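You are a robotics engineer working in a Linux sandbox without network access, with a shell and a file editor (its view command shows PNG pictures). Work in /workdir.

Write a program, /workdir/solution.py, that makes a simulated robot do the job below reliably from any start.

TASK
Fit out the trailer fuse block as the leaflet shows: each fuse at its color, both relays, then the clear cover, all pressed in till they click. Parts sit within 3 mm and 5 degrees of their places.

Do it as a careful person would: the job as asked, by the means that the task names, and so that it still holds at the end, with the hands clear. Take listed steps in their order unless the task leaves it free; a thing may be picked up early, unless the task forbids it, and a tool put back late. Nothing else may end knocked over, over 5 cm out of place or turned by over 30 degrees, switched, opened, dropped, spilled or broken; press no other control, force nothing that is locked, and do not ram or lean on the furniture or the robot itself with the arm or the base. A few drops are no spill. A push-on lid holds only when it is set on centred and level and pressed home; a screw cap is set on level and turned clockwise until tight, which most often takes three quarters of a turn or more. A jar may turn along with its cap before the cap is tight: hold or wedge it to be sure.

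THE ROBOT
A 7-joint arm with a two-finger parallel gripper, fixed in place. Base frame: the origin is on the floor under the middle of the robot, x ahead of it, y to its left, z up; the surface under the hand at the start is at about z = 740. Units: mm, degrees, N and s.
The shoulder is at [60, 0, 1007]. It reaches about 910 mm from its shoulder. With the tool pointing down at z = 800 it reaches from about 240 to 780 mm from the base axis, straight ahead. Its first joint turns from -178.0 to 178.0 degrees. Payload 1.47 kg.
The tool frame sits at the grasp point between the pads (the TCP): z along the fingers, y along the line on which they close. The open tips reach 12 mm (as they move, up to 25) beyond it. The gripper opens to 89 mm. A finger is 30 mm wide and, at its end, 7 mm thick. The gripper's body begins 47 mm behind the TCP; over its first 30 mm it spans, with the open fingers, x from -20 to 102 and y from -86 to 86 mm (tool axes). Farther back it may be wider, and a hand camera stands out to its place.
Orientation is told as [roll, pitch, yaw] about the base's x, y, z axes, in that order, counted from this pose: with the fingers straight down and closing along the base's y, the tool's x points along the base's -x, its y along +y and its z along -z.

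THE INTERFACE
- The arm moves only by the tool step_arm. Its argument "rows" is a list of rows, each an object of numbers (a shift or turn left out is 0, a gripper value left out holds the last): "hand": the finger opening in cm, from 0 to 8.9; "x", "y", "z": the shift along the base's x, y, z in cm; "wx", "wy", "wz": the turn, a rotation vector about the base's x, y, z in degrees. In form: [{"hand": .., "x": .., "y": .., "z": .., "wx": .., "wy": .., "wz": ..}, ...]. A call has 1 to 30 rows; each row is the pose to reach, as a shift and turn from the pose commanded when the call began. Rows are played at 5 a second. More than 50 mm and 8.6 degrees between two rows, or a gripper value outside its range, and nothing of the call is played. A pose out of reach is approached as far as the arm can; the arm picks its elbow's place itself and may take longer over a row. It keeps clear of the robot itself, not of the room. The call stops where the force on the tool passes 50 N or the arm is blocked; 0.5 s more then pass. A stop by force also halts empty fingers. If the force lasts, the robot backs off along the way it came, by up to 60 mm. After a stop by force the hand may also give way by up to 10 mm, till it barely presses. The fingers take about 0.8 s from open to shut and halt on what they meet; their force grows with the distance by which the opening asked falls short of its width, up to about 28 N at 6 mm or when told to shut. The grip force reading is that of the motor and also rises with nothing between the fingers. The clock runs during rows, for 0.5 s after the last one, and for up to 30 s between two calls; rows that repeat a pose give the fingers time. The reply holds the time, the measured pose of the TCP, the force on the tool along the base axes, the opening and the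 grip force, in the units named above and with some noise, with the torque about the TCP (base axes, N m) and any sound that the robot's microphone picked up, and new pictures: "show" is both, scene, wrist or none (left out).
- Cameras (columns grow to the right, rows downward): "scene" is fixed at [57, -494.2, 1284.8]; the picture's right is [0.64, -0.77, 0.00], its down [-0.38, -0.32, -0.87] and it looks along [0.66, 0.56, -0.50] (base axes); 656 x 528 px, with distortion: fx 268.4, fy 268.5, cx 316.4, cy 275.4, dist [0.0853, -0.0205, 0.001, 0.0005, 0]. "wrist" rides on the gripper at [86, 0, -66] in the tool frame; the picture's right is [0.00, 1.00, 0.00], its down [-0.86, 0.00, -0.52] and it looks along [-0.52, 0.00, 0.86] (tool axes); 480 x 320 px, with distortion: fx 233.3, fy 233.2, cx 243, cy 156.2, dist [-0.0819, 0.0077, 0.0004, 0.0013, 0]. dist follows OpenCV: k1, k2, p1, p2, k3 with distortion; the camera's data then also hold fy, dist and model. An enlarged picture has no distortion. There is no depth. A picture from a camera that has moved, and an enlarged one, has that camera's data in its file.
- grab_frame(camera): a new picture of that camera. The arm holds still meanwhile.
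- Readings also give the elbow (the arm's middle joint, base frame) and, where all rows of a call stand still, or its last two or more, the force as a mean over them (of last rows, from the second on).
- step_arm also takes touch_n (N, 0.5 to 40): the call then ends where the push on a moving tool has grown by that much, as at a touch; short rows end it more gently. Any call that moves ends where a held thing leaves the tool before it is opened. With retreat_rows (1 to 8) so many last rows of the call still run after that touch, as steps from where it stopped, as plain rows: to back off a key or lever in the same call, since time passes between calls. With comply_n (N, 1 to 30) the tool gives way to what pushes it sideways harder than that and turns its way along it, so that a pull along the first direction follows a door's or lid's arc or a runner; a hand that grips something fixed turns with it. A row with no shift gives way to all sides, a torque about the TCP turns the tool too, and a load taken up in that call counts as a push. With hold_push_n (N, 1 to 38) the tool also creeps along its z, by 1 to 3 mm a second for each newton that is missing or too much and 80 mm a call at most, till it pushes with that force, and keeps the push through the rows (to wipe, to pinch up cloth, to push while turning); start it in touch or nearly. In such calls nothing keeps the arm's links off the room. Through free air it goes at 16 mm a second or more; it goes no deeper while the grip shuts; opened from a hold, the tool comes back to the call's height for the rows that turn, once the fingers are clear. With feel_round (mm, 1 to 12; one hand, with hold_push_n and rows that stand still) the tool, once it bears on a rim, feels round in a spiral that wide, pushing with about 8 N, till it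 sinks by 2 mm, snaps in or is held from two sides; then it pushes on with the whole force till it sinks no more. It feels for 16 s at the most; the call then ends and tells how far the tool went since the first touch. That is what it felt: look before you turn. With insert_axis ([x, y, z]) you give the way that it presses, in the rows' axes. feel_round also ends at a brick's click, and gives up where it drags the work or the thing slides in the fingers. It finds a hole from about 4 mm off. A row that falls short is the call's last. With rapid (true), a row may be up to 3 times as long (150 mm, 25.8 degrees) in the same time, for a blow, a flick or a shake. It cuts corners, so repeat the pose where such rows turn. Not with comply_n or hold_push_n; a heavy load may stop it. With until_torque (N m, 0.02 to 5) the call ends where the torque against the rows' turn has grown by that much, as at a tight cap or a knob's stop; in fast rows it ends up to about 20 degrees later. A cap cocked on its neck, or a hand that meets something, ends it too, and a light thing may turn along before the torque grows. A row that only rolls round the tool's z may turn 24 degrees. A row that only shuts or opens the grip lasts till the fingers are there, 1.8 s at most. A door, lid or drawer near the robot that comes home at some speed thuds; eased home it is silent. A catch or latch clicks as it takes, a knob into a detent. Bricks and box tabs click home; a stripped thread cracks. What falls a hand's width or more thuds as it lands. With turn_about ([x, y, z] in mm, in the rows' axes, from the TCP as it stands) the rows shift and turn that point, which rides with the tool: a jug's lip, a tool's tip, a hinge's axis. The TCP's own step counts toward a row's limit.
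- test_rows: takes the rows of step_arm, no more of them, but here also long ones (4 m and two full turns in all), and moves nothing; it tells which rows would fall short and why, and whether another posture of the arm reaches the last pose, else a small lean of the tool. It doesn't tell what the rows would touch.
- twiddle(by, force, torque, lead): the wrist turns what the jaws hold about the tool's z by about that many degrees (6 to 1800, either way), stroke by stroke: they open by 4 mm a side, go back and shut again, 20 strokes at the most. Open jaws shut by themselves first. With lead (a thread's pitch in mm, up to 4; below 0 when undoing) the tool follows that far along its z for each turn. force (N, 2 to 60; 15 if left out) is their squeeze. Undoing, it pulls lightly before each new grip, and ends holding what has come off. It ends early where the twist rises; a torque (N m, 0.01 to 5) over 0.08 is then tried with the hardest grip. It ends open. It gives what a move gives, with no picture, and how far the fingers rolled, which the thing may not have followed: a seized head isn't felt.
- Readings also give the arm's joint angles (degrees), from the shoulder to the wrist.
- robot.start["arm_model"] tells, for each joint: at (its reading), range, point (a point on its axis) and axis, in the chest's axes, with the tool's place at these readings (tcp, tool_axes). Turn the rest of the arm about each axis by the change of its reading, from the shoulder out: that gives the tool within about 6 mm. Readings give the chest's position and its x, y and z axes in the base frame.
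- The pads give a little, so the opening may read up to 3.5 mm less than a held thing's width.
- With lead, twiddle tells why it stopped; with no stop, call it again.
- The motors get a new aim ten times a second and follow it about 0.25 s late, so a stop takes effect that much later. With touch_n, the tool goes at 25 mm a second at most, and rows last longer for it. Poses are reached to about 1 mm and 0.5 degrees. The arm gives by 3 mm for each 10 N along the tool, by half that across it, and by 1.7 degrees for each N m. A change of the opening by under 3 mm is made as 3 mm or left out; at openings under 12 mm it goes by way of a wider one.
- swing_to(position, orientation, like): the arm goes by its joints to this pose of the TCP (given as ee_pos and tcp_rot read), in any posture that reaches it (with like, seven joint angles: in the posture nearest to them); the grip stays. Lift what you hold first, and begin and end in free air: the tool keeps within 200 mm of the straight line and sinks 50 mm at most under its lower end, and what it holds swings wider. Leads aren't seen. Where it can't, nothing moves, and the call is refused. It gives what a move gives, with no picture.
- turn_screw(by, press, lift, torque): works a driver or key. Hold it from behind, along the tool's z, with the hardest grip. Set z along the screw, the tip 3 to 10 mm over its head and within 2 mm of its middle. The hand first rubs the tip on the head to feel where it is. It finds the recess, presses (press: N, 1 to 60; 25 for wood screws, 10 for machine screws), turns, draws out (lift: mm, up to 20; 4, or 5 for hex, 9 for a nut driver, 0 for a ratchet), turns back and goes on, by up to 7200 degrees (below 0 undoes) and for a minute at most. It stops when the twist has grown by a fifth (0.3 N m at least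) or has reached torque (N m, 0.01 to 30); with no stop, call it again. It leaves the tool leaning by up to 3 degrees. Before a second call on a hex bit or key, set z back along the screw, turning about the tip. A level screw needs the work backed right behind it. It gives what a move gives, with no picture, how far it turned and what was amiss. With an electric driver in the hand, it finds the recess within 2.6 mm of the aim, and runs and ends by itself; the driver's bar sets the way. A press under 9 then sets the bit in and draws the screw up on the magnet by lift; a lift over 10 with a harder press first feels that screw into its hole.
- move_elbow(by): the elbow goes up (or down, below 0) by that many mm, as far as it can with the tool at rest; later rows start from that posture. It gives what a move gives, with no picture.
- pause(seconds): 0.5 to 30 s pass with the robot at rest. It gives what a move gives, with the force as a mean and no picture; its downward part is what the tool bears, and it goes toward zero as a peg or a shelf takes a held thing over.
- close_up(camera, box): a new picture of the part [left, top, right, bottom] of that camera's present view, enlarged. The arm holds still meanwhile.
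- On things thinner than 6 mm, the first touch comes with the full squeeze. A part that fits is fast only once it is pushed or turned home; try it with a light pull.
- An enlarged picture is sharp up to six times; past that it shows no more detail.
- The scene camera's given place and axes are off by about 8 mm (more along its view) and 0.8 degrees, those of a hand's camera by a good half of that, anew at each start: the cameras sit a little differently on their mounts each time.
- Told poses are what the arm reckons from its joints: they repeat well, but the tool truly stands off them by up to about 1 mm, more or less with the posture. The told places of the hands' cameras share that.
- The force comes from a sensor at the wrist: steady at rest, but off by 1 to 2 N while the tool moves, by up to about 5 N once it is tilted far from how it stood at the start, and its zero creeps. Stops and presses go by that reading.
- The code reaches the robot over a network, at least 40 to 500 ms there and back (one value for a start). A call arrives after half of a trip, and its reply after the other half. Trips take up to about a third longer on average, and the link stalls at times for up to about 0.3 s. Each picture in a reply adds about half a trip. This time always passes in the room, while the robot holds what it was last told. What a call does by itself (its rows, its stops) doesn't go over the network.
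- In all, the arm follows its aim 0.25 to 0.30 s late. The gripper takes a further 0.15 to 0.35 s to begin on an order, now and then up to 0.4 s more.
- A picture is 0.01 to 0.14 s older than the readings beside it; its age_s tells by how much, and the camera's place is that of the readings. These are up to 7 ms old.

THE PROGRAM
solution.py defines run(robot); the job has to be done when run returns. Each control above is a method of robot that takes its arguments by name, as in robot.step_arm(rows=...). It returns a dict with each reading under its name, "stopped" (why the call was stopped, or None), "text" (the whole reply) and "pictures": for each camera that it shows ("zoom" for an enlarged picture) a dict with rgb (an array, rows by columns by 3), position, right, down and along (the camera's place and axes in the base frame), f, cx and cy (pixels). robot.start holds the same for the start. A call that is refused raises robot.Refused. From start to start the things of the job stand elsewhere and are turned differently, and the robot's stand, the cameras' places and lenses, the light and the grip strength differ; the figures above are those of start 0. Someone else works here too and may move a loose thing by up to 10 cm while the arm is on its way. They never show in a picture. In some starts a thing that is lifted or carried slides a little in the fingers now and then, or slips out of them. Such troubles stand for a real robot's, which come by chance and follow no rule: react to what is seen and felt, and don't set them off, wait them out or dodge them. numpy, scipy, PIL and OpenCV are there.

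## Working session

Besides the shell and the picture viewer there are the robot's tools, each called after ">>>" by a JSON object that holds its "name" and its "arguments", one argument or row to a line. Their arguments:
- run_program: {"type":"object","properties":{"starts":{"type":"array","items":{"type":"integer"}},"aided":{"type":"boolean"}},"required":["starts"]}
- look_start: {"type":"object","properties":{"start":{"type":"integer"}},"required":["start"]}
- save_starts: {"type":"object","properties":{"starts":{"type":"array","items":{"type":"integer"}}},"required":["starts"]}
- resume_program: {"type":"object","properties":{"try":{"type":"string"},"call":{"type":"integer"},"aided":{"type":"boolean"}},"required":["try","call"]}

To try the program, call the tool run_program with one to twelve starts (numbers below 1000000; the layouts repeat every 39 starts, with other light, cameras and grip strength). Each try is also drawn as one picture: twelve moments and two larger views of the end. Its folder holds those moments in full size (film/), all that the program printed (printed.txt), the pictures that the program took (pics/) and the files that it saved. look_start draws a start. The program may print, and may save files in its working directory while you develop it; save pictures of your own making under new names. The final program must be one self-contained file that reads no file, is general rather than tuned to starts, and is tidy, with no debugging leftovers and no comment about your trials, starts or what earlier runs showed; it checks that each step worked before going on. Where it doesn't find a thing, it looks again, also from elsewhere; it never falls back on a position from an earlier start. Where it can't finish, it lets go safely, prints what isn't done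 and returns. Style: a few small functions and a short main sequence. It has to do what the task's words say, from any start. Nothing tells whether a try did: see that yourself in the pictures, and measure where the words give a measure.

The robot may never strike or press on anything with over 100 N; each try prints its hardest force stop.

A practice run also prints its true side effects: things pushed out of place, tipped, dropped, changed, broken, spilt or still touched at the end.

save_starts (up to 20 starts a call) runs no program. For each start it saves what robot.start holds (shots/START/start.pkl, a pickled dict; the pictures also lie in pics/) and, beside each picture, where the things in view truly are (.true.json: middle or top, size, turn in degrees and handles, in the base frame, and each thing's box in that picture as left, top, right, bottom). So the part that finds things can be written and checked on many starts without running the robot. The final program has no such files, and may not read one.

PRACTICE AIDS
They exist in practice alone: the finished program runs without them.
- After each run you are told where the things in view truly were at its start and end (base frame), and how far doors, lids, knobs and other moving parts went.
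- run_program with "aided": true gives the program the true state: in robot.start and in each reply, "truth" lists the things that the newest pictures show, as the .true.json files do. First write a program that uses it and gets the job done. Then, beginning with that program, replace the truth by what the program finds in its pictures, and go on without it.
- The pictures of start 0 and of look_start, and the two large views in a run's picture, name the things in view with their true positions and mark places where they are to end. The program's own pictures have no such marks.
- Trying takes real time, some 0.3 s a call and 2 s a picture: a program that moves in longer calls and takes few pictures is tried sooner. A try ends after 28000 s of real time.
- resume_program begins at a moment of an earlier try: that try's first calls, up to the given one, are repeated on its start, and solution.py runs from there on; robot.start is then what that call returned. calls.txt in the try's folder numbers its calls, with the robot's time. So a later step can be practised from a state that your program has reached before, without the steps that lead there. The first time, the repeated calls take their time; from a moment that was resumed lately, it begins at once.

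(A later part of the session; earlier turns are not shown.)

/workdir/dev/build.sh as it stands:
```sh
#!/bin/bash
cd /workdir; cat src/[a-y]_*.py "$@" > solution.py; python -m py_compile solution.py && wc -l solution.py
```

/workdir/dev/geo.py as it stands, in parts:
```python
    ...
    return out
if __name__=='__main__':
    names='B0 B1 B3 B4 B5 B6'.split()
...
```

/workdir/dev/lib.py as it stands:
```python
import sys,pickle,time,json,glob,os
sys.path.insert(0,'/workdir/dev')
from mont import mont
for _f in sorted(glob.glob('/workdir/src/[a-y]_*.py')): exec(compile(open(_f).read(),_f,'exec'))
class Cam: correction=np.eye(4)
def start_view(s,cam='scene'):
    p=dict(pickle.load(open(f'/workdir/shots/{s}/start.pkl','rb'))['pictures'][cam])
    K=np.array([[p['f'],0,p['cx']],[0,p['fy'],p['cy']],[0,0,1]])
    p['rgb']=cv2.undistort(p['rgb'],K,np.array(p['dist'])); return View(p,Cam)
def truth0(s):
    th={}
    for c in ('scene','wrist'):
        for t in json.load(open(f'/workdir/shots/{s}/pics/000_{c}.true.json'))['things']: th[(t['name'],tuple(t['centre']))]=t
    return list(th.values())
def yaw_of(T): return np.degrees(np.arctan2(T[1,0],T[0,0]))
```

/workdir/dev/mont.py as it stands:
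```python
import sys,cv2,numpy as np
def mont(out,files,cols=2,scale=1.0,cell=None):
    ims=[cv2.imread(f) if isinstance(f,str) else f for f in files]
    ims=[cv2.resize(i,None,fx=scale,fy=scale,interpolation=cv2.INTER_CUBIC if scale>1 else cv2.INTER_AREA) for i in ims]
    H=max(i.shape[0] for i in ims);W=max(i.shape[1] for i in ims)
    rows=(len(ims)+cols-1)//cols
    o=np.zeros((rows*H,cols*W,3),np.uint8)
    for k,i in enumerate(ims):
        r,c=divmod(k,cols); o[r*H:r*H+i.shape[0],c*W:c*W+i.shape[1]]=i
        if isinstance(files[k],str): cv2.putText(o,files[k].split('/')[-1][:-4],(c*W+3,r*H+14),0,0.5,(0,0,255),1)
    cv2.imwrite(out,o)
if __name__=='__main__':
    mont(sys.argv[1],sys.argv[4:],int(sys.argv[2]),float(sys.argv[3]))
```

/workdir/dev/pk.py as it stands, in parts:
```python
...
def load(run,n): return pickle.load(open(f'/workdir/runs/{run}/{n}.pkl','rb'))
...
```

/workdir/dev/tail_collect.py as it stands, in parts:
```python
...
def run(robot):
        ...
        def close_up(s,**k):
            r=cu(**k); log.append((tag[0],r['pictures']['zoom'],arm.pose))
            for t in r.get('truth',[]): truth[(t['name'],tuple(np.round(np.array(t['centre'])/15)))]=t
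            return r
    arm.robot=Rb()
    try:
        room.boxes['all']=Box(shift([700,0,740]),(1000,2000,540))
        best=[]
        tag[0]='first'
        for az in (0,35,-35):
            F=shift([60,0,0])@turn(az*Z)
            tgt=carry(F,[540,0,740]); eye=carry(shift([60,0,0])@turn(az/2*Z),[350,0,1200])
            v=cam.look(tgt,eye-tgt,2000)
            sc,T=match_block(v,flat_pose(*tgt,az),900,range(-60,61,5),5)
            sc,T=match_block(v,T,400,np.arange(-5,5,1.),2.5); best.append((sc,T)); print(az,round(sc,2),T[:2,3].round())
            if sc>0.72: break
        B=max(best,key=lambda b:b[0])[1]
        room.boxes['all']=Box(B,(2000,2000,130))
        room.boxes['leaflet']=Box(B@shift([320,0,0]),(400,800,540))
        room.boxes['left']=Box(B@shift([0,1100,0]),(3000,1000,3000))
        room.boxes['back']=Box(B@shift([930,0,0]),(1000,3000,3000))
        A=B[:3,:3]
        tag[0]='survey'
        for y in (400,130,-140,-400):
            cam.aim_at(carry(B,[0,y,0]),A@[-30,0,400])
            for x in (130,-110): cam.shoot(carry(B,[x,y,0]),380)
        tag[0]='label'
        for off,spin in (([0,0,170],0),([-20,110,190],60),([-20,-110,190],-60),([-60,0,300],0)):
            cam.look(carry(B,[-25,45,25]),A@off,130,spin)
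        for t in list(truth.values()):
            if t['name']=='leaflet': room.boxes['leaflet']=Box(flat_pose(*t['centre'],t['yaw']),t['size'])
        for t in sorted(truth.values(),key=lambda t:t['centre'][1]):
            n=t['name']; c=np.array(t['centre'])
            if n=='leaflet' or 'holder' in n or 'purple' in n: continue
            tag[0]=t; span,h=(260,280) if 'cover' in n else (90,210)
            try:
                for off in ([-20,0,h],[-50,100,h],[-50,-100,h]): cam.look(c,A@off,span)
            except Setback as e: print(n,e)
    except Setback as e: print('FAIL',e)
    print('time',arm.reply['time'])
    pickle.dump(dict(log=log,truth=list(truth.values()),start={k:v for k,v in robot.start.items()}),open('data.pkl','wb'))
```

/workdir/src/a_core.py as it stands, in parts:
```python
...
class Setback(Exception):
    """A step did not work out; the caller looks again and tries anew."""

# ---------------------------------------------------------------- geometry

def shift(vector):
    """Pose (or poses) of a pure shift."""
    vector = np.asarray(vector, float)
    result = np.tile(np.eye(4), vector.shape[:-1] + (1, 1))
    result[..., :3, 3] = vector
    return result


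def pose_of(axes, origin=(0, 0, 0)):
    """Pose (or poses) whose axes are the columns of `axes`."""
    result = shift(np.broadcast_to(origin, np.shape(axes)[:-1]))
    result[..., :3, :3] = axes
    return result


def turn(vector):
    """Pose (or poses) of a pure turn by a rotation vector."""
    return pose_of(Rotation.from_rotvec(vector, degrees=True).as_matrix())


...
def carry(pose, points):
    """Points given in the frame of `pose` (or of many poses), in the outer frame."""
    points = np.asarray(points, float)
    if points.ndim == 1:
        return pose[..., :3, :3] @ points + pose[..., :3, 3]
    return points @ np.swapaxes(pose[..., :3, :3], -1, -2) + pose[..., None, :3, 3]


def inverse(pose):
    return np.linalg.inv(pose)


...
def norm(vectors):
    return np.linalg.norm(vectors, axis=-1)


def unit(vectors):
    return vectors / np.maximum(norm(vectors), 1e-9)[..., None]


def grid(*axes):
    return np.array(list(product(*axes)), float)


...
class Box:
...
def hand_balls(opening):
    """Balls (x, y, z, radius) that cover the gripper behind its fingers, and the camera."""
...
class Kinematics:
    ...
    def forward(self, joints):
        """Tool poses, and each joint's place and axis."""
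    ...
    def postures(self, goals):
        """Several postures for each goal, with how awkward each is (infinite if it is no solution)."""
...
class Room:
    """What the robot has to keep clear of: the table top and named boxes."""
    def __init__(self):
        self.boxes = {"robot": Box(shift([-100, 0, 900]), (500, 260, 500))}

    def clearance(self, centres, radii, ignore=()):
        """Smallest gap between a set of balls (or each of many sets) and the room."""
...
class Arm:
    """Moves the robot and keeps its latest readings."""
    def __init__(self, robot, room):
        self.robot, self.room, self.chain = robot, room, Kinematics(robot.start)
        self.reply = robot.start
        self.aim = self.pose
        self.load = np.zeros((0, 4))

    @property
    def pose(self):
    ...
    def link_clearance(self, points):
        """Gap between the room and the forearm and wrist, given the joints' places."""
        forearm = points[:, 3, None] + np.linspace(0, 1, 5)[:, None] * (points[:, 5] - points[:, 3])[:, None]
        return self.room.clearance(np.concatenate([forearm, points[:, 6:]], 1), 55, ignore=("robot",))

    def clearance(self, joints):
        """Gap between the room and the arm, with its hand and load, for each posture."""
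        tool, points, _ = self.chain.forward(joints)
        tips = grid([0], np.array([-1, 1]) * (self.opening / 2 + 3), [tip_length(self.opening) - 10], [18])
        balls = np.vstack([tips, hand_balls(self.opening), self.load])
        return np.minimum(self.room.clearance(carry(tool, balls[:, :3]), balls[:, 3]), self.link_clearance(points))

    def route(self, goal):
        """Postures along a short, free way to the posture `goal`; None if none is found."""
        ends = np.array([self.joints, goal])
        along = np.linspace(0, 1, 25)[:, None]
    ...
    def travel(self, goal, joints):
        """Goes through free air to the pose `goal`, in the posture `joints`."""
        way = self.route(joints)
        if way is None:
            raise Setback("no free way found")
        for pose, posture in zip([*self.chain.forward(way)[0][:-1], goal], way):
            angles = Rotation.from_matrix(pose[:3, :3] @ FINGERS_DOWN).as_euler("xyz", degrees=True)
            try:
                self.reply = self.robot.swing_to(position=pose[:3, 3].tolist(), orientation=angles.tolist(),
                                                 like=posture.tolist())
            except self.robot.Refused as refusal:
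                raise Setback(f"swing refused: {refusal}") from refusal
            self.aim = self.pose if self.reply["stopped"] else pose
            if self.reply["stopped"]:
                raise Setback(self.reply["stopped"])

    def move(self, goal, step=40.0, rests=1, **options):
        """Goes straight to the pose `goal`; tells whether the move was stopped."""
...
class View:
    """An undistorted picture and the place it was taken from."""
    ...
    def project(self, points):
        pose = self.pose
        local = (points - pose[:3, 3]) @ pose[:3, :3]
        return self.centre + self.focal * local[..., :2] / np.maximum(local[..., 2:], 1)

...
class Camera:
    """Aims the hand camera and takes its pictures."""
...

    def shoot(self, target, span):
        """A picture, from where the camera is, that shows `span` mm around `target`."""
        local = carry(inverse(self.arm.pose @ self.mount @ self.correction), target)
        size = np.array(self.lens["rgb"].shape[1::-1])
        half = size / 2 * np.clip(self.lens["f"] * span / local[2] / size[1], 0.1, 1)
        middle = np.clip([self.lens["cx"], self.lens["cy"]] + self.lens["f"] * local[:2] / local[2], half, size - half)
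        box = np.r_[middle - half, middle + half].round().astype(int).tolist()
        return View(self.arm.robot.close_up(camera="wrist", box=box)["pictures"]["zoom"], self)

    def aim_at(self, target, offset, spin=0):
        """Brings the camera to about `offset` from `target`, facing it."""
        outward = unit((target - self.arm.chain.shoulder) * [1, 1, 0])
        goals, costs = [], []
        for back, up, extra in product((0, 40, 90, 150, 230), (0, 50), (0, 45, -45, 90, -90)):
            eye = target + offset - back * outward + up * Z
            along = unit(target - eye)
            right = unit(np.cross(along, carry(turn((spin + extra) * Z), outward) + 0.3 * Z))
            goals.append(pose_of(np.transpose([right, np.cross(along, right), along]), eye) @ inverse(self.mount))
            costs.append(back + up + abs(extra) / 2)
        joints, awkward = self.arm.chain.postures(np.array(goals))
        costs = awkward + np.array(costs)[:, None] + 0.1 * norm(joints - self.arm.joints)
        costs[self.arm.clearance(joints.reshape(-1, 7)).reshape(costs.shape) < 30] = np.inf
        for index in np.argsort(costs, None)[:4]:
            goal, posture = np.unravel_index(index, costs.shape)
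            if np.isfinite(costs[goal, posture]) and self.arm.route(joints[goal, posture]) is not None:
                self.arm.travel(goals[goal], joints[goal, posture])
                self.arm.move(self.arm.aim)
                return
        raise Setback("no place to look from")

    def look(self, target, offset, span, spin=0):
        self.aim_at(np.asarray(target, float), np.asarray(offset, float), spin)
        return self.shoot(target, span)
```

>>> {"name": "run_program", "arguments": {
  "starts": [8,19],
  "aided": true
}}

```text
start 8: the program ran to its end; ended at 191 s after 143 calls; force stops 0; side effects: none; picture: runs/008_start8/film.png
truly, at the start (base frame, mm): red fuse middle [357.0, 89.0, 744.0], turned -78.0 degrees; yellow fuse middle [481.0, 113.0, 744.0], turned 43.0 degrees; green fuse middle [537.0, 52.0, 744.0], turned 78.0 degrees; orange fuse middle [542.0, -47.0, 750.0], turned 98.0 degrees; blue fuse middle [358.0, -45.0, 744.0], turned 152.0 degrees; relay middle [375.0, -349.0, 752.0], turned -35.0 degrees; relay middle [346.0, -416.0, 752.0], turned 34.0 degrees; fuse block cover middle [621.0, -509.0, 765.0], turned -79.0 degrees; relay holder middle [505.0, -430.0, 750.0], turned -90.0 degrees; leaflet middle [791.0, -310.0, 873.0], turned -91.0 degrees
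truly, at the end (base frame, mm): red fuse middle [357.0, 89.0, 744.0], turned -78.0 degrees; yellow fuse middle [481.0, 113.0, 744.0], turned 43.0 degrees; green fuse middle [537.0, 52.0, 744.0], turned 78.0 degrees; orange fuse middle [542.0, -47.0, 750.0], turned 98.0 degrees; blue fuse middle [358.0, -45.0, 744.0], turned 152.0 degrees; relay middle [375.0, -349.0, 752.0], turned -35.0 degrees; relay middle [346.0, -416.0, 752.0], turned 34.0 degrees; fuse block cover middle [621.0, -509.0, 765.0], turned -79.0 degrees; purple fuse middle [575.0, 134.0, 765.0], turned -78.0 degrees; fuse holder middle [579.0, 117.0, 750.0], turned -78.0 degrees
0 0.81 [ 532. -188.]
time 190.4

start 19: the program ran to its end; ended at 6 s after 5 calls; force stops 0; side effects: none; picture: runs/008_start19/film.png
truly, at the start (base frame, mm): red fuse middle [109.0, 646.0, 744.0], turned -148.0 degrees; yellow fuse middle [171.0, 579.0, 744.0], turned -156.0 degrees; green fuse middle [216.0, 542.0, 744.0], turned 164.0 degrees; orange fuse middle [289.0, 573.0, 744.0], turned 93.0 degrees; blue fuse middle [306.0, 457.0, 744.0], turned 50.0 degrees; relay middle [405.0, 332.0, 752.0], turned -26.0 degrees; relay middle [562.0, 213.0, 752.0], turned -16.0 degrees; fuse block cover middle [801.0, 285.0, 765.0], turned -32.0 degrees
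truly, at the end (base frame, mm): red fuse middle [109.0, 646.0, 744.0], turned -148.0 degrees; yellow fuse middle [171.0, 579.0, 744.0], turned -156.0 degrees; green fuse middle [216.0, 542.0, 744.0], turned 164.0 degrees; orange fuse middle [289.0, 573.0, 744.0], turned 93.0 degrees; blue fuse middle [306.0, 457.0, 744.0], turned 50.0 degrees; relay middle [405.0, 332.0, 752.0], turned -26.0 degrees; relay middle [562.0, 213.0, 752.0], turned -16.0 degrees; fuse block cover middle [801.0, 285.0, 765.0], turned -32.0 degrees
FAIL swing refused: it found no way there; nothing moved
time 5.4
```

```bash
cd /workdir && cut -c1-330 runs/008_start19/calls.txt; python -c "
import pickle
s=pickle.load(open('shots/19/start.pkl','rb')); print(s['text'])"; cat > dev/show.py <<'EOF'
from lib import *
def data(run): return pickle.load(open(f'/workdir/runs/{run}/data.pkl','rb'))
if __name__=='__main__':
    run,a,b,cols,sc=sys.argv[1:6]
    L=data(run)['log']; ims=[]
    for k,(t,p,_) in list(enumerate(L))[int(a):int(b)]:
        im=p['rgb'][:,:,::-1].copy(); cv2.putText(im,f"{k} {t if isinstance(t,str) else t['name']}",(3,16),0,0.6,(0,0,255),2); ims.append(im)
    mont('/workdir/pics/m.png',ims,int(cols),float(sc))
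EOF
python dev/show.py 008_start8 0 13 4 0.85
```

```text
1 1.4 s swing_to
2 2.9 s swing_to
3 4.1 s swing_to
4 5.4 s swing_to
time: 0.0
ee_pos: [-35.9, 355.6, 1093.0]
tcp_rot: [0.0, 0.0, 0.0]
contact_force: [0.0, 0.0, 0.0]
wrist_torque: [0.0, 0.0, 0.0]
grip_width: 88.7
finger_force: 0.1
joint angles: [104.0, -21.1, 0.9, 117.2, 0.3, 83.9, -75.2]
elbow: [73.0, -55.1, 1299.0]
chest position: [-0.1, 0.0, 1006.9]
chest axes: [[1.0, 0.0, 0.0], [0.0, 1.0, 0.0], [0.0, 0.0, 1.0]]
```

View /workdir/pics/m.png

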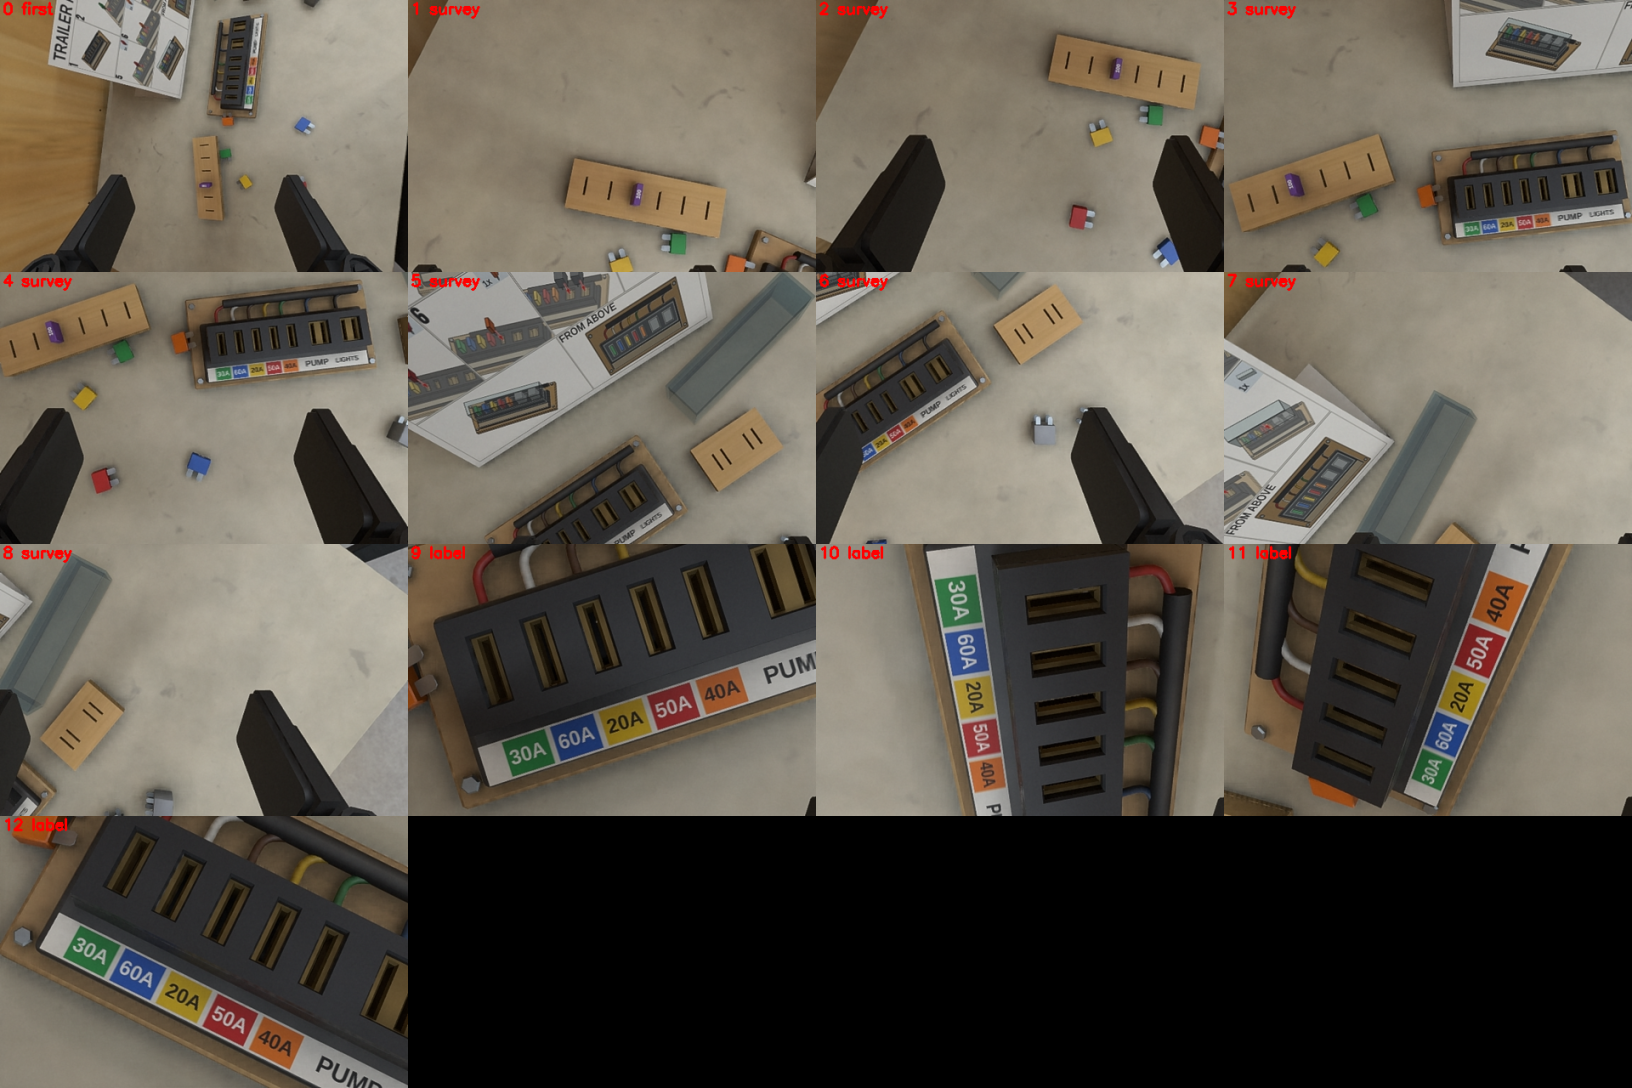

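```bash
cd /workdir && cat > dev/t_r.py <<'EOF'
from lib import *
st=pickle.load(open('/workdir/shots/19/start.pkl','rb'))
class R: start=st
room=Room(); arm=Arm(R,room); cam=Camera(arm)
room.boxes['all']=Box(shift([700,0,740]),(1000,2000,540))
def tr(g,j):
    w=arm.route(j); print(arm.joints); 
    for q,T in zip(w,arm.chain.forward(w)[0]): print(q.round(),T[:3,3].round(),T[:3,2].round(2))
arm.travel=tr; arm.move=lambda *a:0
cam.aim_at(np.array([600,0,740.]),np.array([-190,0,460.]))
EOF
python dev/t_r.py; python dev/show.py 008_start8 13 40 6 0.55
```

```text
[104.  -21.1   0.9 117.2   0.3  83.9 -75.2]
[ 77. -27.   1. 125.  11.  78. -79.] [  92.  362. 1089.] [-0.15  0.12 -0.98]
[ 50. -33.   2. 132.  21.  71. -83.] [ 220.  325. 1090.] [-0.14  0.35 -0.93]
[ 28. -38.   2. 138.  30.  66. -86.] [ 314.  260. 1092.] [ 0.02  0.51 -0.86]
[  1. -44.   3. 145.  40.  60. -89.] [ 399.  134. 1094.] [ 0.34  0.55 -0.76]
[-26. -50.   3. 152.  51.  53. -93.] [ 422.  -28. 1095.] [ 0.68  0.35 -0.65]
```

View /workdir/pics/m.png

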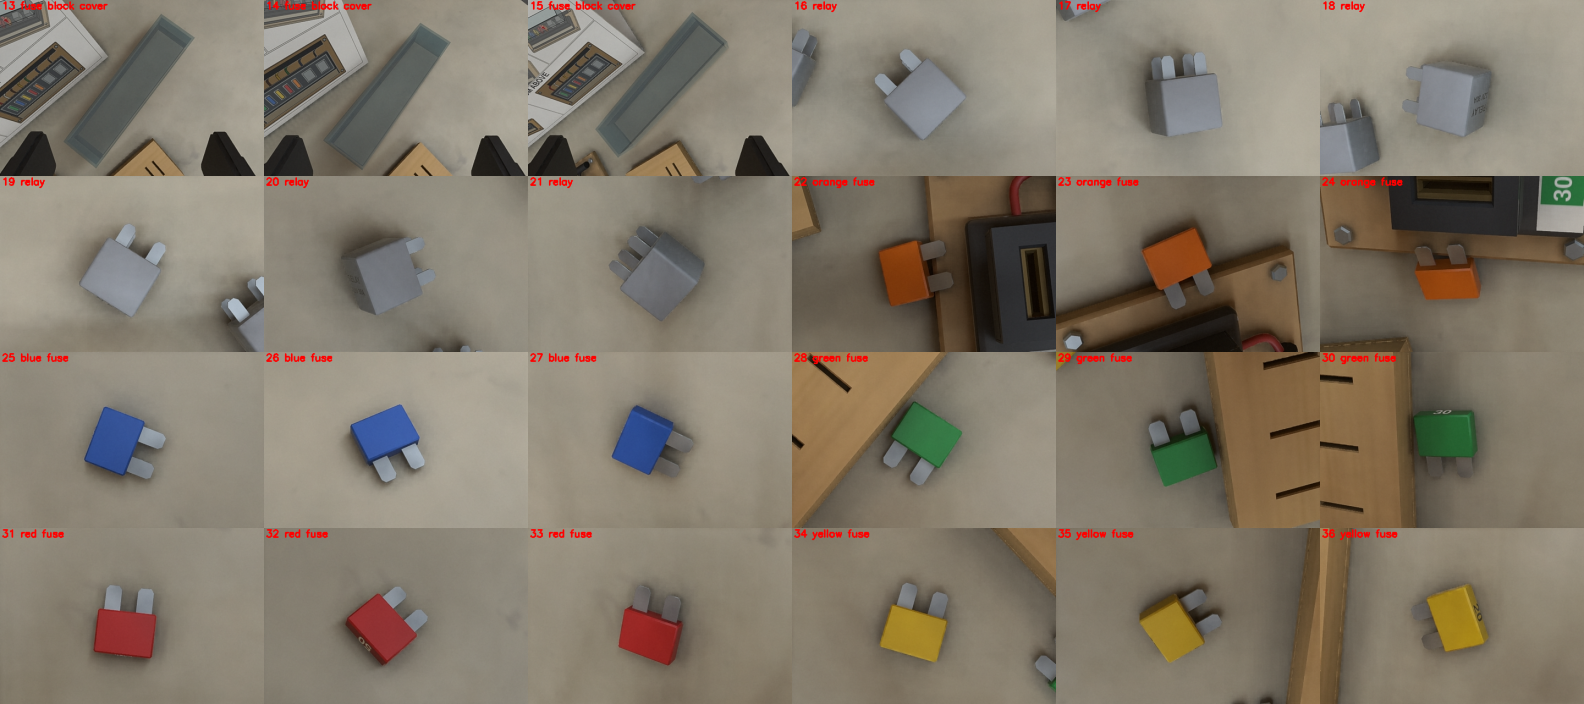

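```bash
cd /workdir && python - <<'EOF'
s=open('src/a_core.py').read()
s=s.replace("""        self.boxes = {"robot": Box(shift([-100, 0, 900]), (500, 260, 500))}
""","""        self.boxes = {"robot": Box(shift([-100, 0, 900]), (500, 260, 500)),
                      "mast": Box(shift([-350, 0, 1200]), (440, 300, 1200))}
""")
s=s.replace("""        self.load = np.zeros((0, 4))
""","""        self.load = np.zeros((0, 4))
        self.refused = []
""")
s=s.replace("""        balls = np.vstack([tips, hand_balls(self.opening), self.load])
        return np.minimum(self.room.clearance(carry(tool, balls[:, :3]), balls[:, 3]), self.link_clearance(points))
""","""        balls = np.vstack([tips, hand_balls(self.opening), self.load])
        gap = np.minimum(self.room.clearance(carry(tool, balls[:, :3]), balls[:, 3]), self.link_clearance(points))
        for posture in self.refused:
            gap[np.abs(joints - posture).max(1) < 8] = -np.inf
        return gap
""")
s=s.replace("""            except self.robot.Refused as refusal:
""","""            except self.robot.Refused as refusal:
                self.refused.append(posture)
""")
i=s.index("    def shoot(self")
s=s[:i]+'''    def shoot(self, target, span):
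        """A picture, from where the camera is, that shows `span` mm around `target`."""
        local = carry(inverse(self.arm.pose @ self.mount @ self.correction), target)
        size = np.array(self.lens["rgb"].shape[1::-1])
        half = size / 2 * np.clip(self.lens["f"] * span / local[2] / size[1], 0.1, 0.6)
        middle = np.clip([self.lens["cx"], self.lens["cy"]] + self.lens["f"] * local[:2] / local[2], half, size - half)
        box = np.r_[middle - half, middle + half].round().astype(int).tolist()
        return View(self.arm.robot.close_up(camera="wrist", box=box)["pictures"]["zoom"], self)

    def aim_at(self, target, offset, top=None):
        """Brings the camera to about `offset` from `target`, which then shows above the fingers.

        `top` is the level direction that is to point to the top of the picture.
        """
        outward = unit((target - self.arm.chain.shoulder) * [1, 1, 0])
        goals, costs = [], []
        for back, up, spin in product((0, 40, 90, 150, 230), (0, 50), (0, 30, -30, 70, -70)):
            eye = target + offset - back * outward + up * Z
            sight = unit(target - eye)
            right = unit(np.cross(sight, carry(turn(spin * Z), outward if top is None else top)))
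            camera = pose_of(np.transpose([right, np.cross(sight, right), sight]), eye) @ turn(-15 * X)
            goals.append(camera @ inverse(self.mount))
            costs.append(back + up + abs(spin) * (0.5 if top is None else 3))
        joints, awkward = self.arm.chain.postures(np.array(goals))
        costs = awkward + np.array(costs)[:, None] + 0.1 * norm(joints - self.arm.joints)
        costs[self.arm.clearance(joints.reshape(-1, 7)).reshape(costs.shape) < 30] = np.inf
        for index in np.argsort(costs, None)[:5]:
            goal, posture = np.unravel_index(index, costs.shape)
            try:
                if np.isfinite(costs[goal, posture]):
                    self.arm.travel(goals[goal], joints[goal, posture])
                    return self.arm.move(self.arm.aim)
            except NoWay:
                continue
        raise Setback("no place to look from")

    def look(self, target, offset, span, top=None):
        self.aim_at(target, offset, top)
        return self.shoot(target, span)
'''
s=s.replace('''# ---------------------------------------------------------------- geometry''','''class NoWay(Setback):
    """The arm found no way to a posture; another posture may do."""


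# ---------------------------------------------------------------- geometry''')
s=s.replace('raise Setback("no free way found")','raise NoWay("no free way found")').replace('raise Setback(f"swing refused','raise NoWay(f"swing refused')
open('src/a_core.py','w').write(s)
t=open('dev/tail_collect.py').read()
t=t.replace("[540,0,740]); eye=carry(shift([60,0,0])@turn(az/2*Z),[350,0,1200])","[500,0,740]); eye=carry(shift([60,0,0])@turn(az/2*Z),[450,0,1270])").replace("(0,35,-35)","(0,-30,30,55)")
t=t.replace("""        for y in (400,130,-140,-400):
            cam.aim_at(carry(B,[0,y,0]),A@[-30,0,400])
            for x in (130,-110): cam.shoot(carry(B,[x,y,0]),380)
""","""        for x,y in ((-110,380),(150,380),(150,0),(170,-360),(-110,-360),(-110,0)):
            cam.look(carry(B,[x,y,0]),A@[-x*0.5,-y*0.15,430],1000,A@X)
""")
t=t.replace("130,spin)","130,carry(turn(spin*Z),A@X))").replace("[-25,45,25]","[-42,45,25]")
t=t.replace("""span,h=(260,280) if 'cover' in n else (90,210)""","""span,h=(280,340) if 'cover' in n else (80,280)""")
t=t.replace("""for off in ([-20,0,h],[-50,100,h],[-50,-100,h]): cam.look(c,A@off,span)""","""cam.look(c,A@[-10,0,h+60],span)
                if 'cover' not in n: cam.shoot(c,1000)
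                for off in ([-60,130,h-40],[-60,-130,h-40]): cam.look(c,A@off,span)""")
t=t.replace("    print('time'","    print(arm.refused,'time'")
open('dev/tail_collect.py','w').write(t)
EOF
dev/build.sh dev/tail_collect.py
```

```text
465 solution.py
```

>>> {"name": "run_program", "arguments": {
  "starts": [1,3,10,19,28,30,31,2],
  "aided": true
}}

```text
start 1: the program ran to its end; ended at 178 s after 154 calls; force stops 0; side effects: none; picture: runs/009_start1/film.png
truly, at the start (base frame, mm): red fuse middle [602.0, 180.0, 744.0], turned 12.0 degrees; yellow fuse middle [703.0, 27.0, 744.0], turned -166.0 degrees; green fuse middle [705.0, -49.0, 744.0], turned 40.0 degrees; orange fuse middle [456.0, -117.0, 744.0], turned 122.0 degrees; blue fuse middle [591.0, -86.0, 749.0], turned 143.0 degrees; relay middle [371.0, -381.0, 752.0], turned -63.0 degrees; relay middle [433.0, -426.0, 752.0], turned -101.0 degrees; fuse block cover middle [664.0, -518.0, 765.0], turned -90.0 degrees; relay holder middle [555.0, -480.0, 750.0], turned -90.0 degrees
truly, at the end (base frame, mm): red fuse middle [602.0, 180.0, 744.0], turned 12.0 degrees; yellow fuse middle [703.0, 27.0, 744.0], turned -166.0 degrees; green fuse middle [705.0, -49.0, 744.0], turned 40.0 degrees; orange fuse middle [456.0, -117.0, 744.0], turned 122.0 degrees; blue fuse middle [591.0, -86.0, 749.0], turned 143.0 degrees; relay middle [371.0, -381.0, 752.0], turned -63.0 degrees; relay middle [433.0, -426.0, 752.0], turned -101.0 degrees; fuse block cover middle [664.0, -518.0, 765.0], turned -90.0 degrees; purple fuse middle [590.0, 68.0, 765.0], turned -90.0 degrees; fuse holder middle [590.0, 50.0, 750.0], turned -90.0 degrees; leaflet middle [891.0, -113.0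, 873.0], turned -89.0 degrees
0 0.74 [ 582. -202.]
[] time 177.5

start 3: the program ran to its end; ended at 183 s after 165 calls; force stops 0; side effects: none; picture: runs/009_start3/film.png
truly, at the start (base frame, mm): red fuse middle [500.0, 321.0, 744.0], turned 176.0 degrees; yellow fuse middle [716.0, 263.0, 744.0], turned -79.0 degrees; green fuse middle [425.0, 64.0, 744.0], turned 134.0 degrees; orange fuse middle [514.0, 88.0, 744.0], turned 130.0 degrees; blue fuse middle [645.0, 114.0, 765.0], turned 85.0 degrees; relay middle [435.0, -220.0, 752.0], turned 130.0 degrees; relay middle [387.0, -365.0, 752.0], turned -26.0 degrees; fuse block cover middle [655.0, -448.0, 765.0], turned -83.0 degrees; purple fuse middle [608.0, 150.0, 765.0], turned -95.0 degrees; fuse holder middle [606.0, 133.0, 750.0], turned -95.0 degrees
truly, at the end (base frame, mm): red fuse middle [500.0, 321.0, 744.0], turned 176.0 degrees; yellow fuse middle [716.0, 263.0, 744.0], turned -79.0 degrees; green fuse middle [425.0, 64.0, 744.0], turned 134.0 degrees; orange fuse middle [514.0, 88.0, 744.0], turned 130.0 degrees; blue fuse middle [645.0, 114.0, 765.0], turned 85.0 degrees; relay middle [435.0, -220.0, 752.0], turned 130.0 degrees; relay middle [387.0, -365.0, 752.0], turned -26.0 degrees; fuse block cover middle [655.0, -448.0, 765.0], turned -83.0 degrees; purple fuse middle [608.0, 150.0, 765.0], turned -95.0 degrees; fuse holder middle [606.0, 133.0, 750.0], turned -95.0 degrees
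0 0.8 [ 588. -138.]
[] time 183.3

start 10: the program ran to its end; ended at 187 s after 155 calls; force stops 0; side effects: none; picture: runs/009_start10/film.png
truly, at the start (base frame, mm): red fuse middle [429.0, 317.0, 744.0], turned 29.0 degrees; yellow fuse middle [514.0, 426.0, 744.0], turned -2.0 degrees; green fuse middle [440.0, 164.0, 744.0], turned 68.0 degrees; orange fuse middle [499.0, 186.0, 744.0], turned 165.0 degrees; blue fuse middle [662.0, 152.0, 744.0], turned 143.0 degrees; relay middle [627.0, -189.0, 757.0], turned -95.0 degrees; relay middle [597.0, -399.0, 752.0], turned 37.0 degrees; fuse block cover middle [687.0, -344.0, 765.0], turned -89.0 degrees; relay holder middle [555.0, -280.0, 750.0], turned -90.0 degrees
truly, at the end (base frame, mm): red fuse middle [429.0, 317.0, 744.0], turned 29.0 degrees; yellow fuse middle [514.0, 426.0, 744.0], turned -2.0 degrees; green fuse middle [440.0, 164.0, 744.0], turned 68.0 degrees; orange fuse middle [499.0, 186.0, 744.0], turned 165.0 degrees; blue fuse middle [662.0, 152.0, 744.0], turned 143.0 degrees; relay middle [597.0, -399.0, 752.0], turned 37.0 degrees; fuse block cover middle [687.0, -344.0, 765.0], turned -89.0 degrees; purple fuse middle [590.0, 268.0, 765.0], turned -90.0 degrees; fuse holder middle [590.0, 250.0, 750.0], turned -90.0 degrees
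0 0.82 [575. -40.]
[] time 186.6

start 19: the program ran to its end; ended at 180 s after 162 calls; force stops 0; side effects: none; picture: runs/009_start19/film.png
truly, at the start (base frame, mm): red fuse middle [109.0, 646.0, 744.0], turned -148.0 degrees; yellow fuse middle [171.0, 579.0, 744.0], turned -156.0 degrees; green fuse middle [216.0, 542.0, 744.0], turned 164.0 degrees; orange fuse middle [289.0, 573.0, 744.0], turned 93.0 degrees; blue fuse middle [306.0, 457.0, 744.0], turned 50.0 degrees; relay middle [405.0, 332.0, 752.0], turned -26.0 degrees; relay middle [562.0, 213.0, 752.0], turned -16.0 degrees; fuse block cover middle [801.0, 285.0, 765.0], turned -32.0 degrees
truly, at the end (base frame, mm): red fuse middle [109.0, 646.0, 744.0], turned -148.0 degrees; yellow fuse middle [171.0, 579.0, 744.0], turned -156.0 degrees; green fuse middle [216.0, 542.0, 744.0], turned 164.0 degrees; orange fuse middle [289.0, 573.0, 744.0], turned 93.0 degrees; blue fuse middle [306.0, 457.0, 744.0], turned 50.0 degrees; relay middle [405.0, 332.0, 752.0], turned -26.0 degrees; relay middle [562.0, 213.0, 752.0], turned -16.0 degrees; fuse block cover middle [801.0, 285.0, 765.0], turned -32.0 degrees; purple fuse middle [299.0, 677.0, 765.0], turned -45.0 degrees; fuse holder middle [311.0, 665.0, 750.0], turned -45.0 degrees
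0 0.67 [370. -28.]
-30 0.62 [370. -81.]
30 0.77 [509. 446.]
[] time 179.6

start 28: the program ran to its end; ended at 207 s after 166 calls; force stops 0; side effects: none; picture: runs/009_start28/film.png
truly, at the start (base frame, mm): red fuse middle [637.0, 101.0, 744.0], turned 61.0 degrees; yellow fuse middle [471.0, 148.0, 744.0], turned 24.0 degrees; green fuse middle [633.0, 1.0, 744.0], turned 107.0 degrees; orange fuse middle [399.0, -37.0, 744.0], turned -10.0 degrees; blue fuse middle [458.0, -52.0, 744.0], turned -137.0 degrees; relay middle [390.0, -370.0, 752.0], turned 23.0 degrees; relay middle [568.0, -662.0, 752.0], turned -40.0 degrees; fuse block cover middle [670.0, -586.0, 765.0], turned -74.0 degrees; purple fuse middle [540.0, 18.0, 765.0], turned -90.0 degrees; fuse holder middle [540.0, 0.0, 750.0], turned -90.0 degrees
truly, at the end (base frame, mm): red fuse middle [637.0, 101.0, 744.0], turned 61.0 degrees; yellow fuse middle [471.0, 148.0, 744.0], turned 24.0 degrees; green fuse middle [633.0, 1.0, 744.0], turned 107.0 degrees; orange fuse middle [399.0, -37.0, 744.0], turned -10.0 degrees; blue fuse middle [458.0, -52.0, 744.0], turned -137.0 degrees; relay middle [390.0, -370.0, 752.0], turned 23.0 degrees; relay middle [568.0, -662.0, 752.0], turned -40.0 degrees; fuse block cover middle [670.0, -586.0, 765.0], turned -74.0 degrees; purple fuse middle [540.0, 18.0, 765.0], turned -90.0 degrees; fuse holder middle [540.0, 0.0, 750.0], turned -90.0 degrees
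0 0.65 [ 532. -235.]
-30 0.81 [ 538. -282.]
[] time 206.4

start 30: the program ran to its end; ended at 246 s after 186 calls; force stops 0; side effects: none; picture: runs/009_start30/film.png
truly, at the start (base frame, mm): red fuse middle [353.0, 69.0, 744.0], turned 110.0 degrees; yellow fuse middle [427.0, -18.0, 744.0], turned 145.0 degrees; green fuse middle [431.0, -132.0, 744.0], turned 113.0 degrees; orange fuse middle [587.0, -149.0, 750.0], turned 89.0 degrees; blue fuse middle [418.0, -195.0, 744.0], turned 139.0 degrees; relay middle [501.0, -441.0, 756.0], turned -91.0 degrees; relay middle [417.0, -547.0, 752.0], turned -164.0 degrees; fuse block cover middle [630.0, -522.0, 765.0], turned 72.0 degrees; purple fuse middle [540.0, 18.0, 765.0], turned -90.0 degrees; fuse holder middle [540.0, 0.0, 750.0], turned -90.0 degrees
truly, at the end (base frame, mm): red fuse middle [353.0, 69.0, 744.0], turned 110.0 degrees; yellow fuse middle [427.0, -18.0, 744.0], turned 145.0 degrees; green fuse middle [431.0, -132.0, 744.0], turned 113.0 degrees; orange fuse middle [587.0, -149.0, 750.0], turned 89.0 degrees; blue fuse middle [418.0, -195.0, 744.0], turned 139.0 degrees; relay middle [501.0, -441.0, 756.0], turned -91.0 degrees; relay middle [417.0, -547.0, 752.0], turned -164.0 degrees; fuse block cover middle [630.0, -522.0, 765.0], turned 72.0 degrees; purple fuse middle [540.0, 18.0, 765.0], turned -90.0 degrees; fuse holder middle [540.0, 0.0, 750.0], turned -90.0 degrees
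0 0.66 [ 532. -230.]
-30 0.79 [ 538. -280.]
[] time 245.4

start 31: the program ran to its end; ended at 203 s after 163 calls; force stops 0; side effects: none; picture: runs/009_start31/film.png
truly, at the start (base frame, mm): red fuse middle [639.0, 329.0, 744.0], turned 102.0 degrees; yellow fuse middle [469.0, 365.0, 744.0], turned -171.0 degrees; green fuse middle [645.0, 162.0, 744.0], turned -103.0 degrees; orange fuse middle [540.0, 248.0, 765.0], turned -90.0 degrees; blue fuse middle [350.0, 93.0, 744.0], turned -119.0 degrees; relay middle [365.0, -196.0, 768.0], turned -71.0 degrees; relay middle [551.0, -367.0, 752.0], turned -39.0 degrees; fuse block cover middle [653.0, -283.0, 765.0], turned 74.0 degrees; purple fuse middle [540.0, 318.0, 765.0], turned -90.0 degrees; fuse holder middle [540.0, 300.0, 750.0], turned -90.0 degrees
truly, at the end (base frame, mm): red fuse middle [639.0, 329.0, 744.0], turned 102.0 degrees; yellow fuse middle [469.0, 365.0, 744.0], turned -171.0 degrees; green fuse middle [645.0, 162.0, 744.0], turned -103.0 degrees; orange fuse middle [540.0, 248.0, 765.0], turned -90.0 degrees; blue fuse middle [350.0, 93.0, 744.0], turned -119.0 degrees; relay middle [365.0, -196.0, 768.0], turned -71.0 degrees; relay middle [551.0, -367.0, 752.0], turned -39.0 degrees; fuse block cover middle [653.0, -283.0, 765.0], turned 74.0 degrees; purple fuse middle [540.0, 318.0, 765.0], turned -90.0 degrees; fuse holder middle [540.0, 300.0, 750.0], turned -90.0 degrees; leaflet middle [808.0, 94.0, 873.0], turned -96.0 degrees
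0 0.83 [532.  10.]
[] time 202.3

start 2: the program ran to its end; ended at 174 s after 165 calls; force stops 0; side effects: none; picture: runs/009_start2/film.png
truly, at the start (base frame, mm): red fuse middle [516.0, 122.0, 744.0], turned 171.0 degrees; yellow fuse middle [360.0, 137.0, 744.0], turned -125.0 degrees; green fuse middle [659.0, 102.0, 744.0], turned -101.0 degrees; orange fuse middle [434.0, 72.0, 744.0], turned 90.0 degrees; blue fuse middle [517.0, 21.0, 744.0], turned 94.0 degrees; relay middle [544.0, -310.0, 752.0], turned 166.0 degrees; relay middle [514.0, -407.0, 752.0], turned 86.0 degrees; fuse block cover middle [651.0, -360.0, 765.0], turned -101.0 degrees; relay holder middle [454.0, -393.0, 750.0], turned -90.0 degrees; leaflet middle [836.0, -173.0, 873.0], turned -87.0 degrees
truly, at the end (base frame, mm): red fuse middle [516.0, 122.0, 744.0], turned 171.0 degrees; yellow fuse middle [360.0, 137.0, 744.0], turned -125.0 degrees; green fuse middle [659.0, 102.0, 744.0], turned -101.0 degrees; orange fuse middle [434.0, 72.0, 744.0], turned 90.0 degrees; blue fuse middle [517.0, 21.0, 744.0], turned 94.0 degrees; relay middle [544.0, -310.0, 752.0], turned 166.0 degrees; relay middle [514.0, -407.0, 752.0], turned 86.0 degrees; fuse block cover middle [651.0, -360.0, 765.0], turned -101.0 degrees; fuse holder middle [643.0, 174.0, 750.0], turned -126.0 degrees; purple fuse middle [653.0, 188.0, 765.0], turned -126.0 degrees
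0 0.8 [ 525. -140.]
[array([-52.28752825, -47.1887103 ,  23.49839272, 152.72675924,
        37.48754144,  62.30216309, -37.03473809])] time 173.5
```

```bash
cd /workdir && cat > dev/t_show2.py <<'EOF'
from show import *
ims=[]
def add(run,pred,which):
    L=[(t,p) for t,p,_ in data(run)['log'] if pred(t)]
    for k in which:
        if k<len(L):
            im=L[k][1]['rgb'][:,:,::-1].copy(); cv2.putText(im,run[4:],(3,20),0,0.7,(0,0,255),2); ims.append(im)
odd=lambda n:(lambda t:not isinstance(t,str) and t['name']==n and t['tilt']!=90)
add('009_start1',odd('blue fuse'),range(4))
add('009_start3',odd('blue fuse'),range(4))
add('009_start10',odd('relay'),range(4))
add('009_start30',odd('relay'),range(4))
add('009_start31',odd('relay'),range(4))
add('009_start31',odd('orange fuse'),range(4))
add('009_start19',lambda t:t=='first',range(3)); add('009_start28',lambda t:t=='first',range(1))
mont('/workdir/pics/m.png',ims,4,0.62)
EOF
python dev/t_show2.py
```

```text
(no output)
```

View /workdir/pics/m.png

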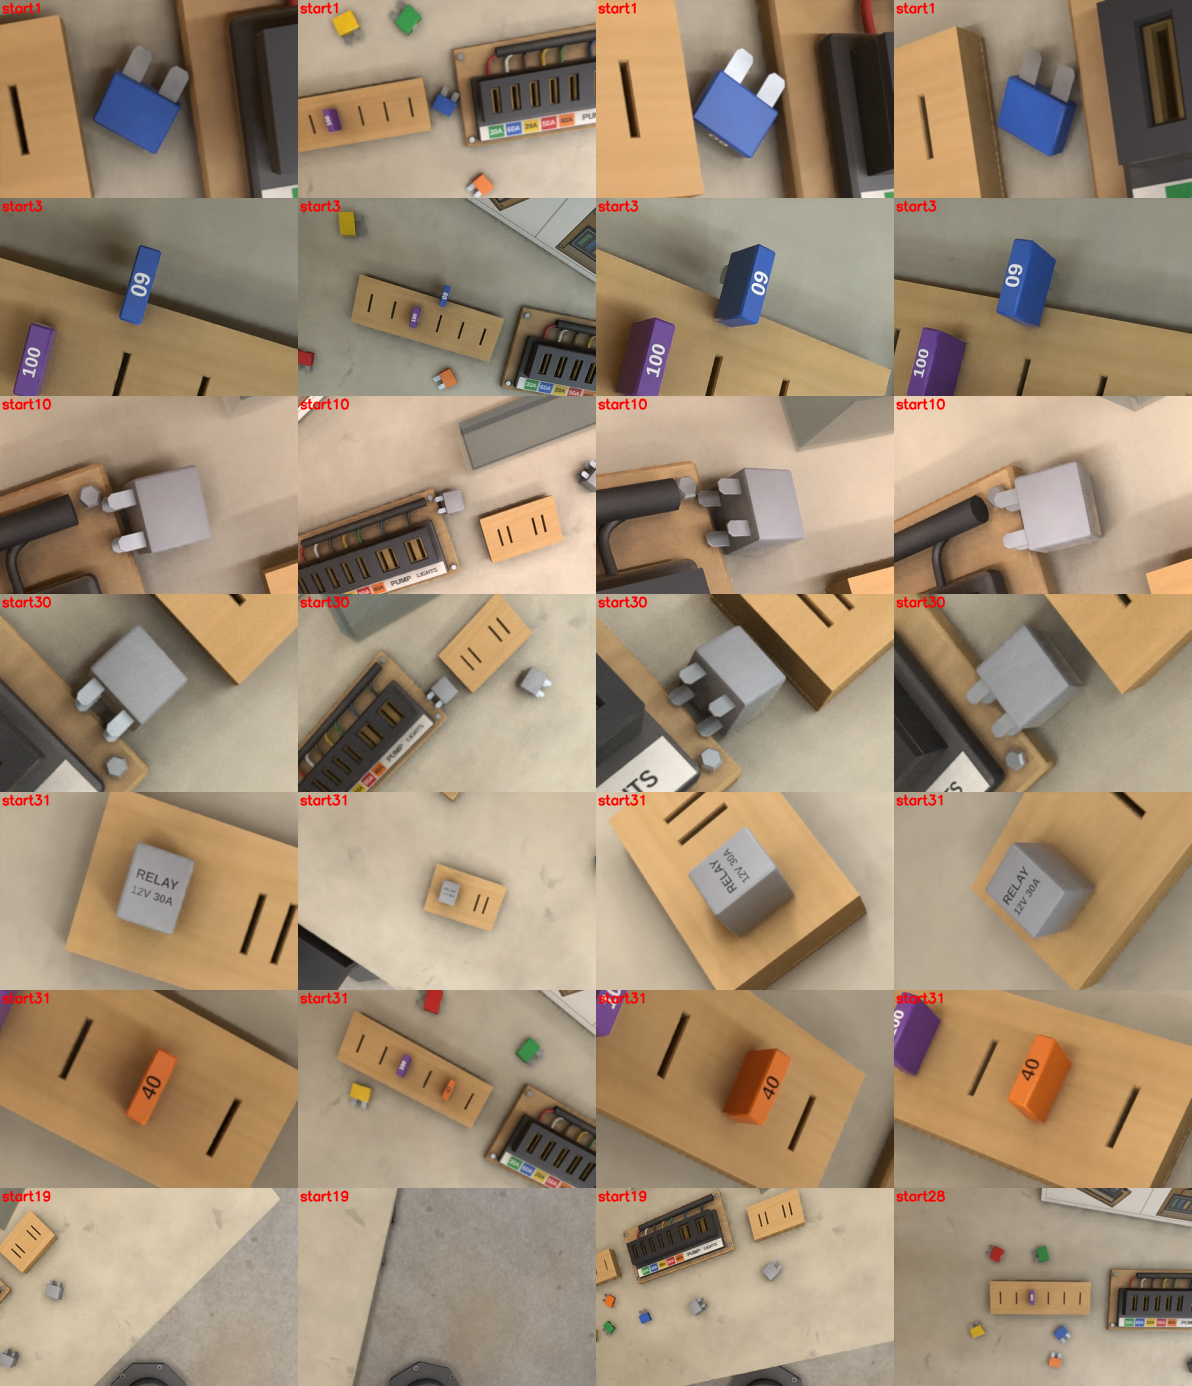

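```bash
cd /workdir && cat > dev/t_col.py <<'EOF'
from show import *
runs=['008_start8']+[f'009_start{s}' for s in (1,2,3,10,19,28,30,31)]
def ch(rgb):
    l=np.log(np.asarray(rgb,float)+8); return np.stack([l[...,0]-l[...,2],l[...,1]-(l[...,0]+l[...,2])/2*1],-1)
def at(v,P,r=1):
    u=v.project(np.array(P,float)).round().astype(int)
    if not(r<=u[0]<480-r and r<=u[1]<320-r): return None
    return np.median(v.rgb[u[1]-r:u[1]+r+1,u[0]-r:u[0]+r+1].reshape(-1,3),0)
import matplotlib; matplotlib.use('Agg'); import matplotlib.pyplot as plt
fig,ax=plt.subplots(1,2,figsize=(16,8))
for run in runs:
    d=data(run); L=[(t,View(p,Cam)) for t,p,_ in d['log']]
    sv=[v for t,v in L if t=='survey']
    tab=np.median(np.concatenate([ch(v.rgb[::4,::4]).reshape(-1,2) for v in sv]),0)
    print(run,tab.round(2),[np.median(v.rgb.reshape(-1,3),0).astype(int).tolist() for v in sv[:3]])
    for t,v in L:
        if isinstance(t,str):
            if t=='label':
                c=ch(v.rgb[::6,::6]).reshape(-1,2)-tab; ax[1].scatter(c[:,0],c[:,1],c=v.rgb[::6,::6].reshape(-1,3)/255,s=2)
            continue
        if v.focal<600 and 'cover' not in t['name']: 
            c=ch(v.rgb[::8,::8]).reshape(-1,2)-tab; ax[0].scatter(c[:,0],c[:,1],c=v.rgb[::8,::8].reshape(-1,3)/255,s=1); continue
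        u=v.project(np.array(t['centre'],float)).round().astype(int)
        px=v.rgb[max(0,u[1]-40):u[1]+40:8,max(0,u[0]-40):u[0]+40:8].reshape(-1,3); c=ch(px)-tab
        ax[0].scatter(c[:,0],c[:,1],c=px/255,s=3)
for a in ax: a.grid(); a.set_xlim(-2,2.2); a.set_ylim(-1,1.2)
plt.tight_layout(); plt.savefig('/workdir/pics/m.png',dpi=90)
EOF
python dev/t_col.py
```

```text
Traceback (most recent call last):
  File "/workdir/dev/t_col.py", line 9, in <module>
    import matplotlib; matplotlib.use('Agg'); import matplotlib.pyplot as plt
    ^^^^^^^^^^^^^^^^^
ModuleNotFoundError: No module named 'matplotlib'
```

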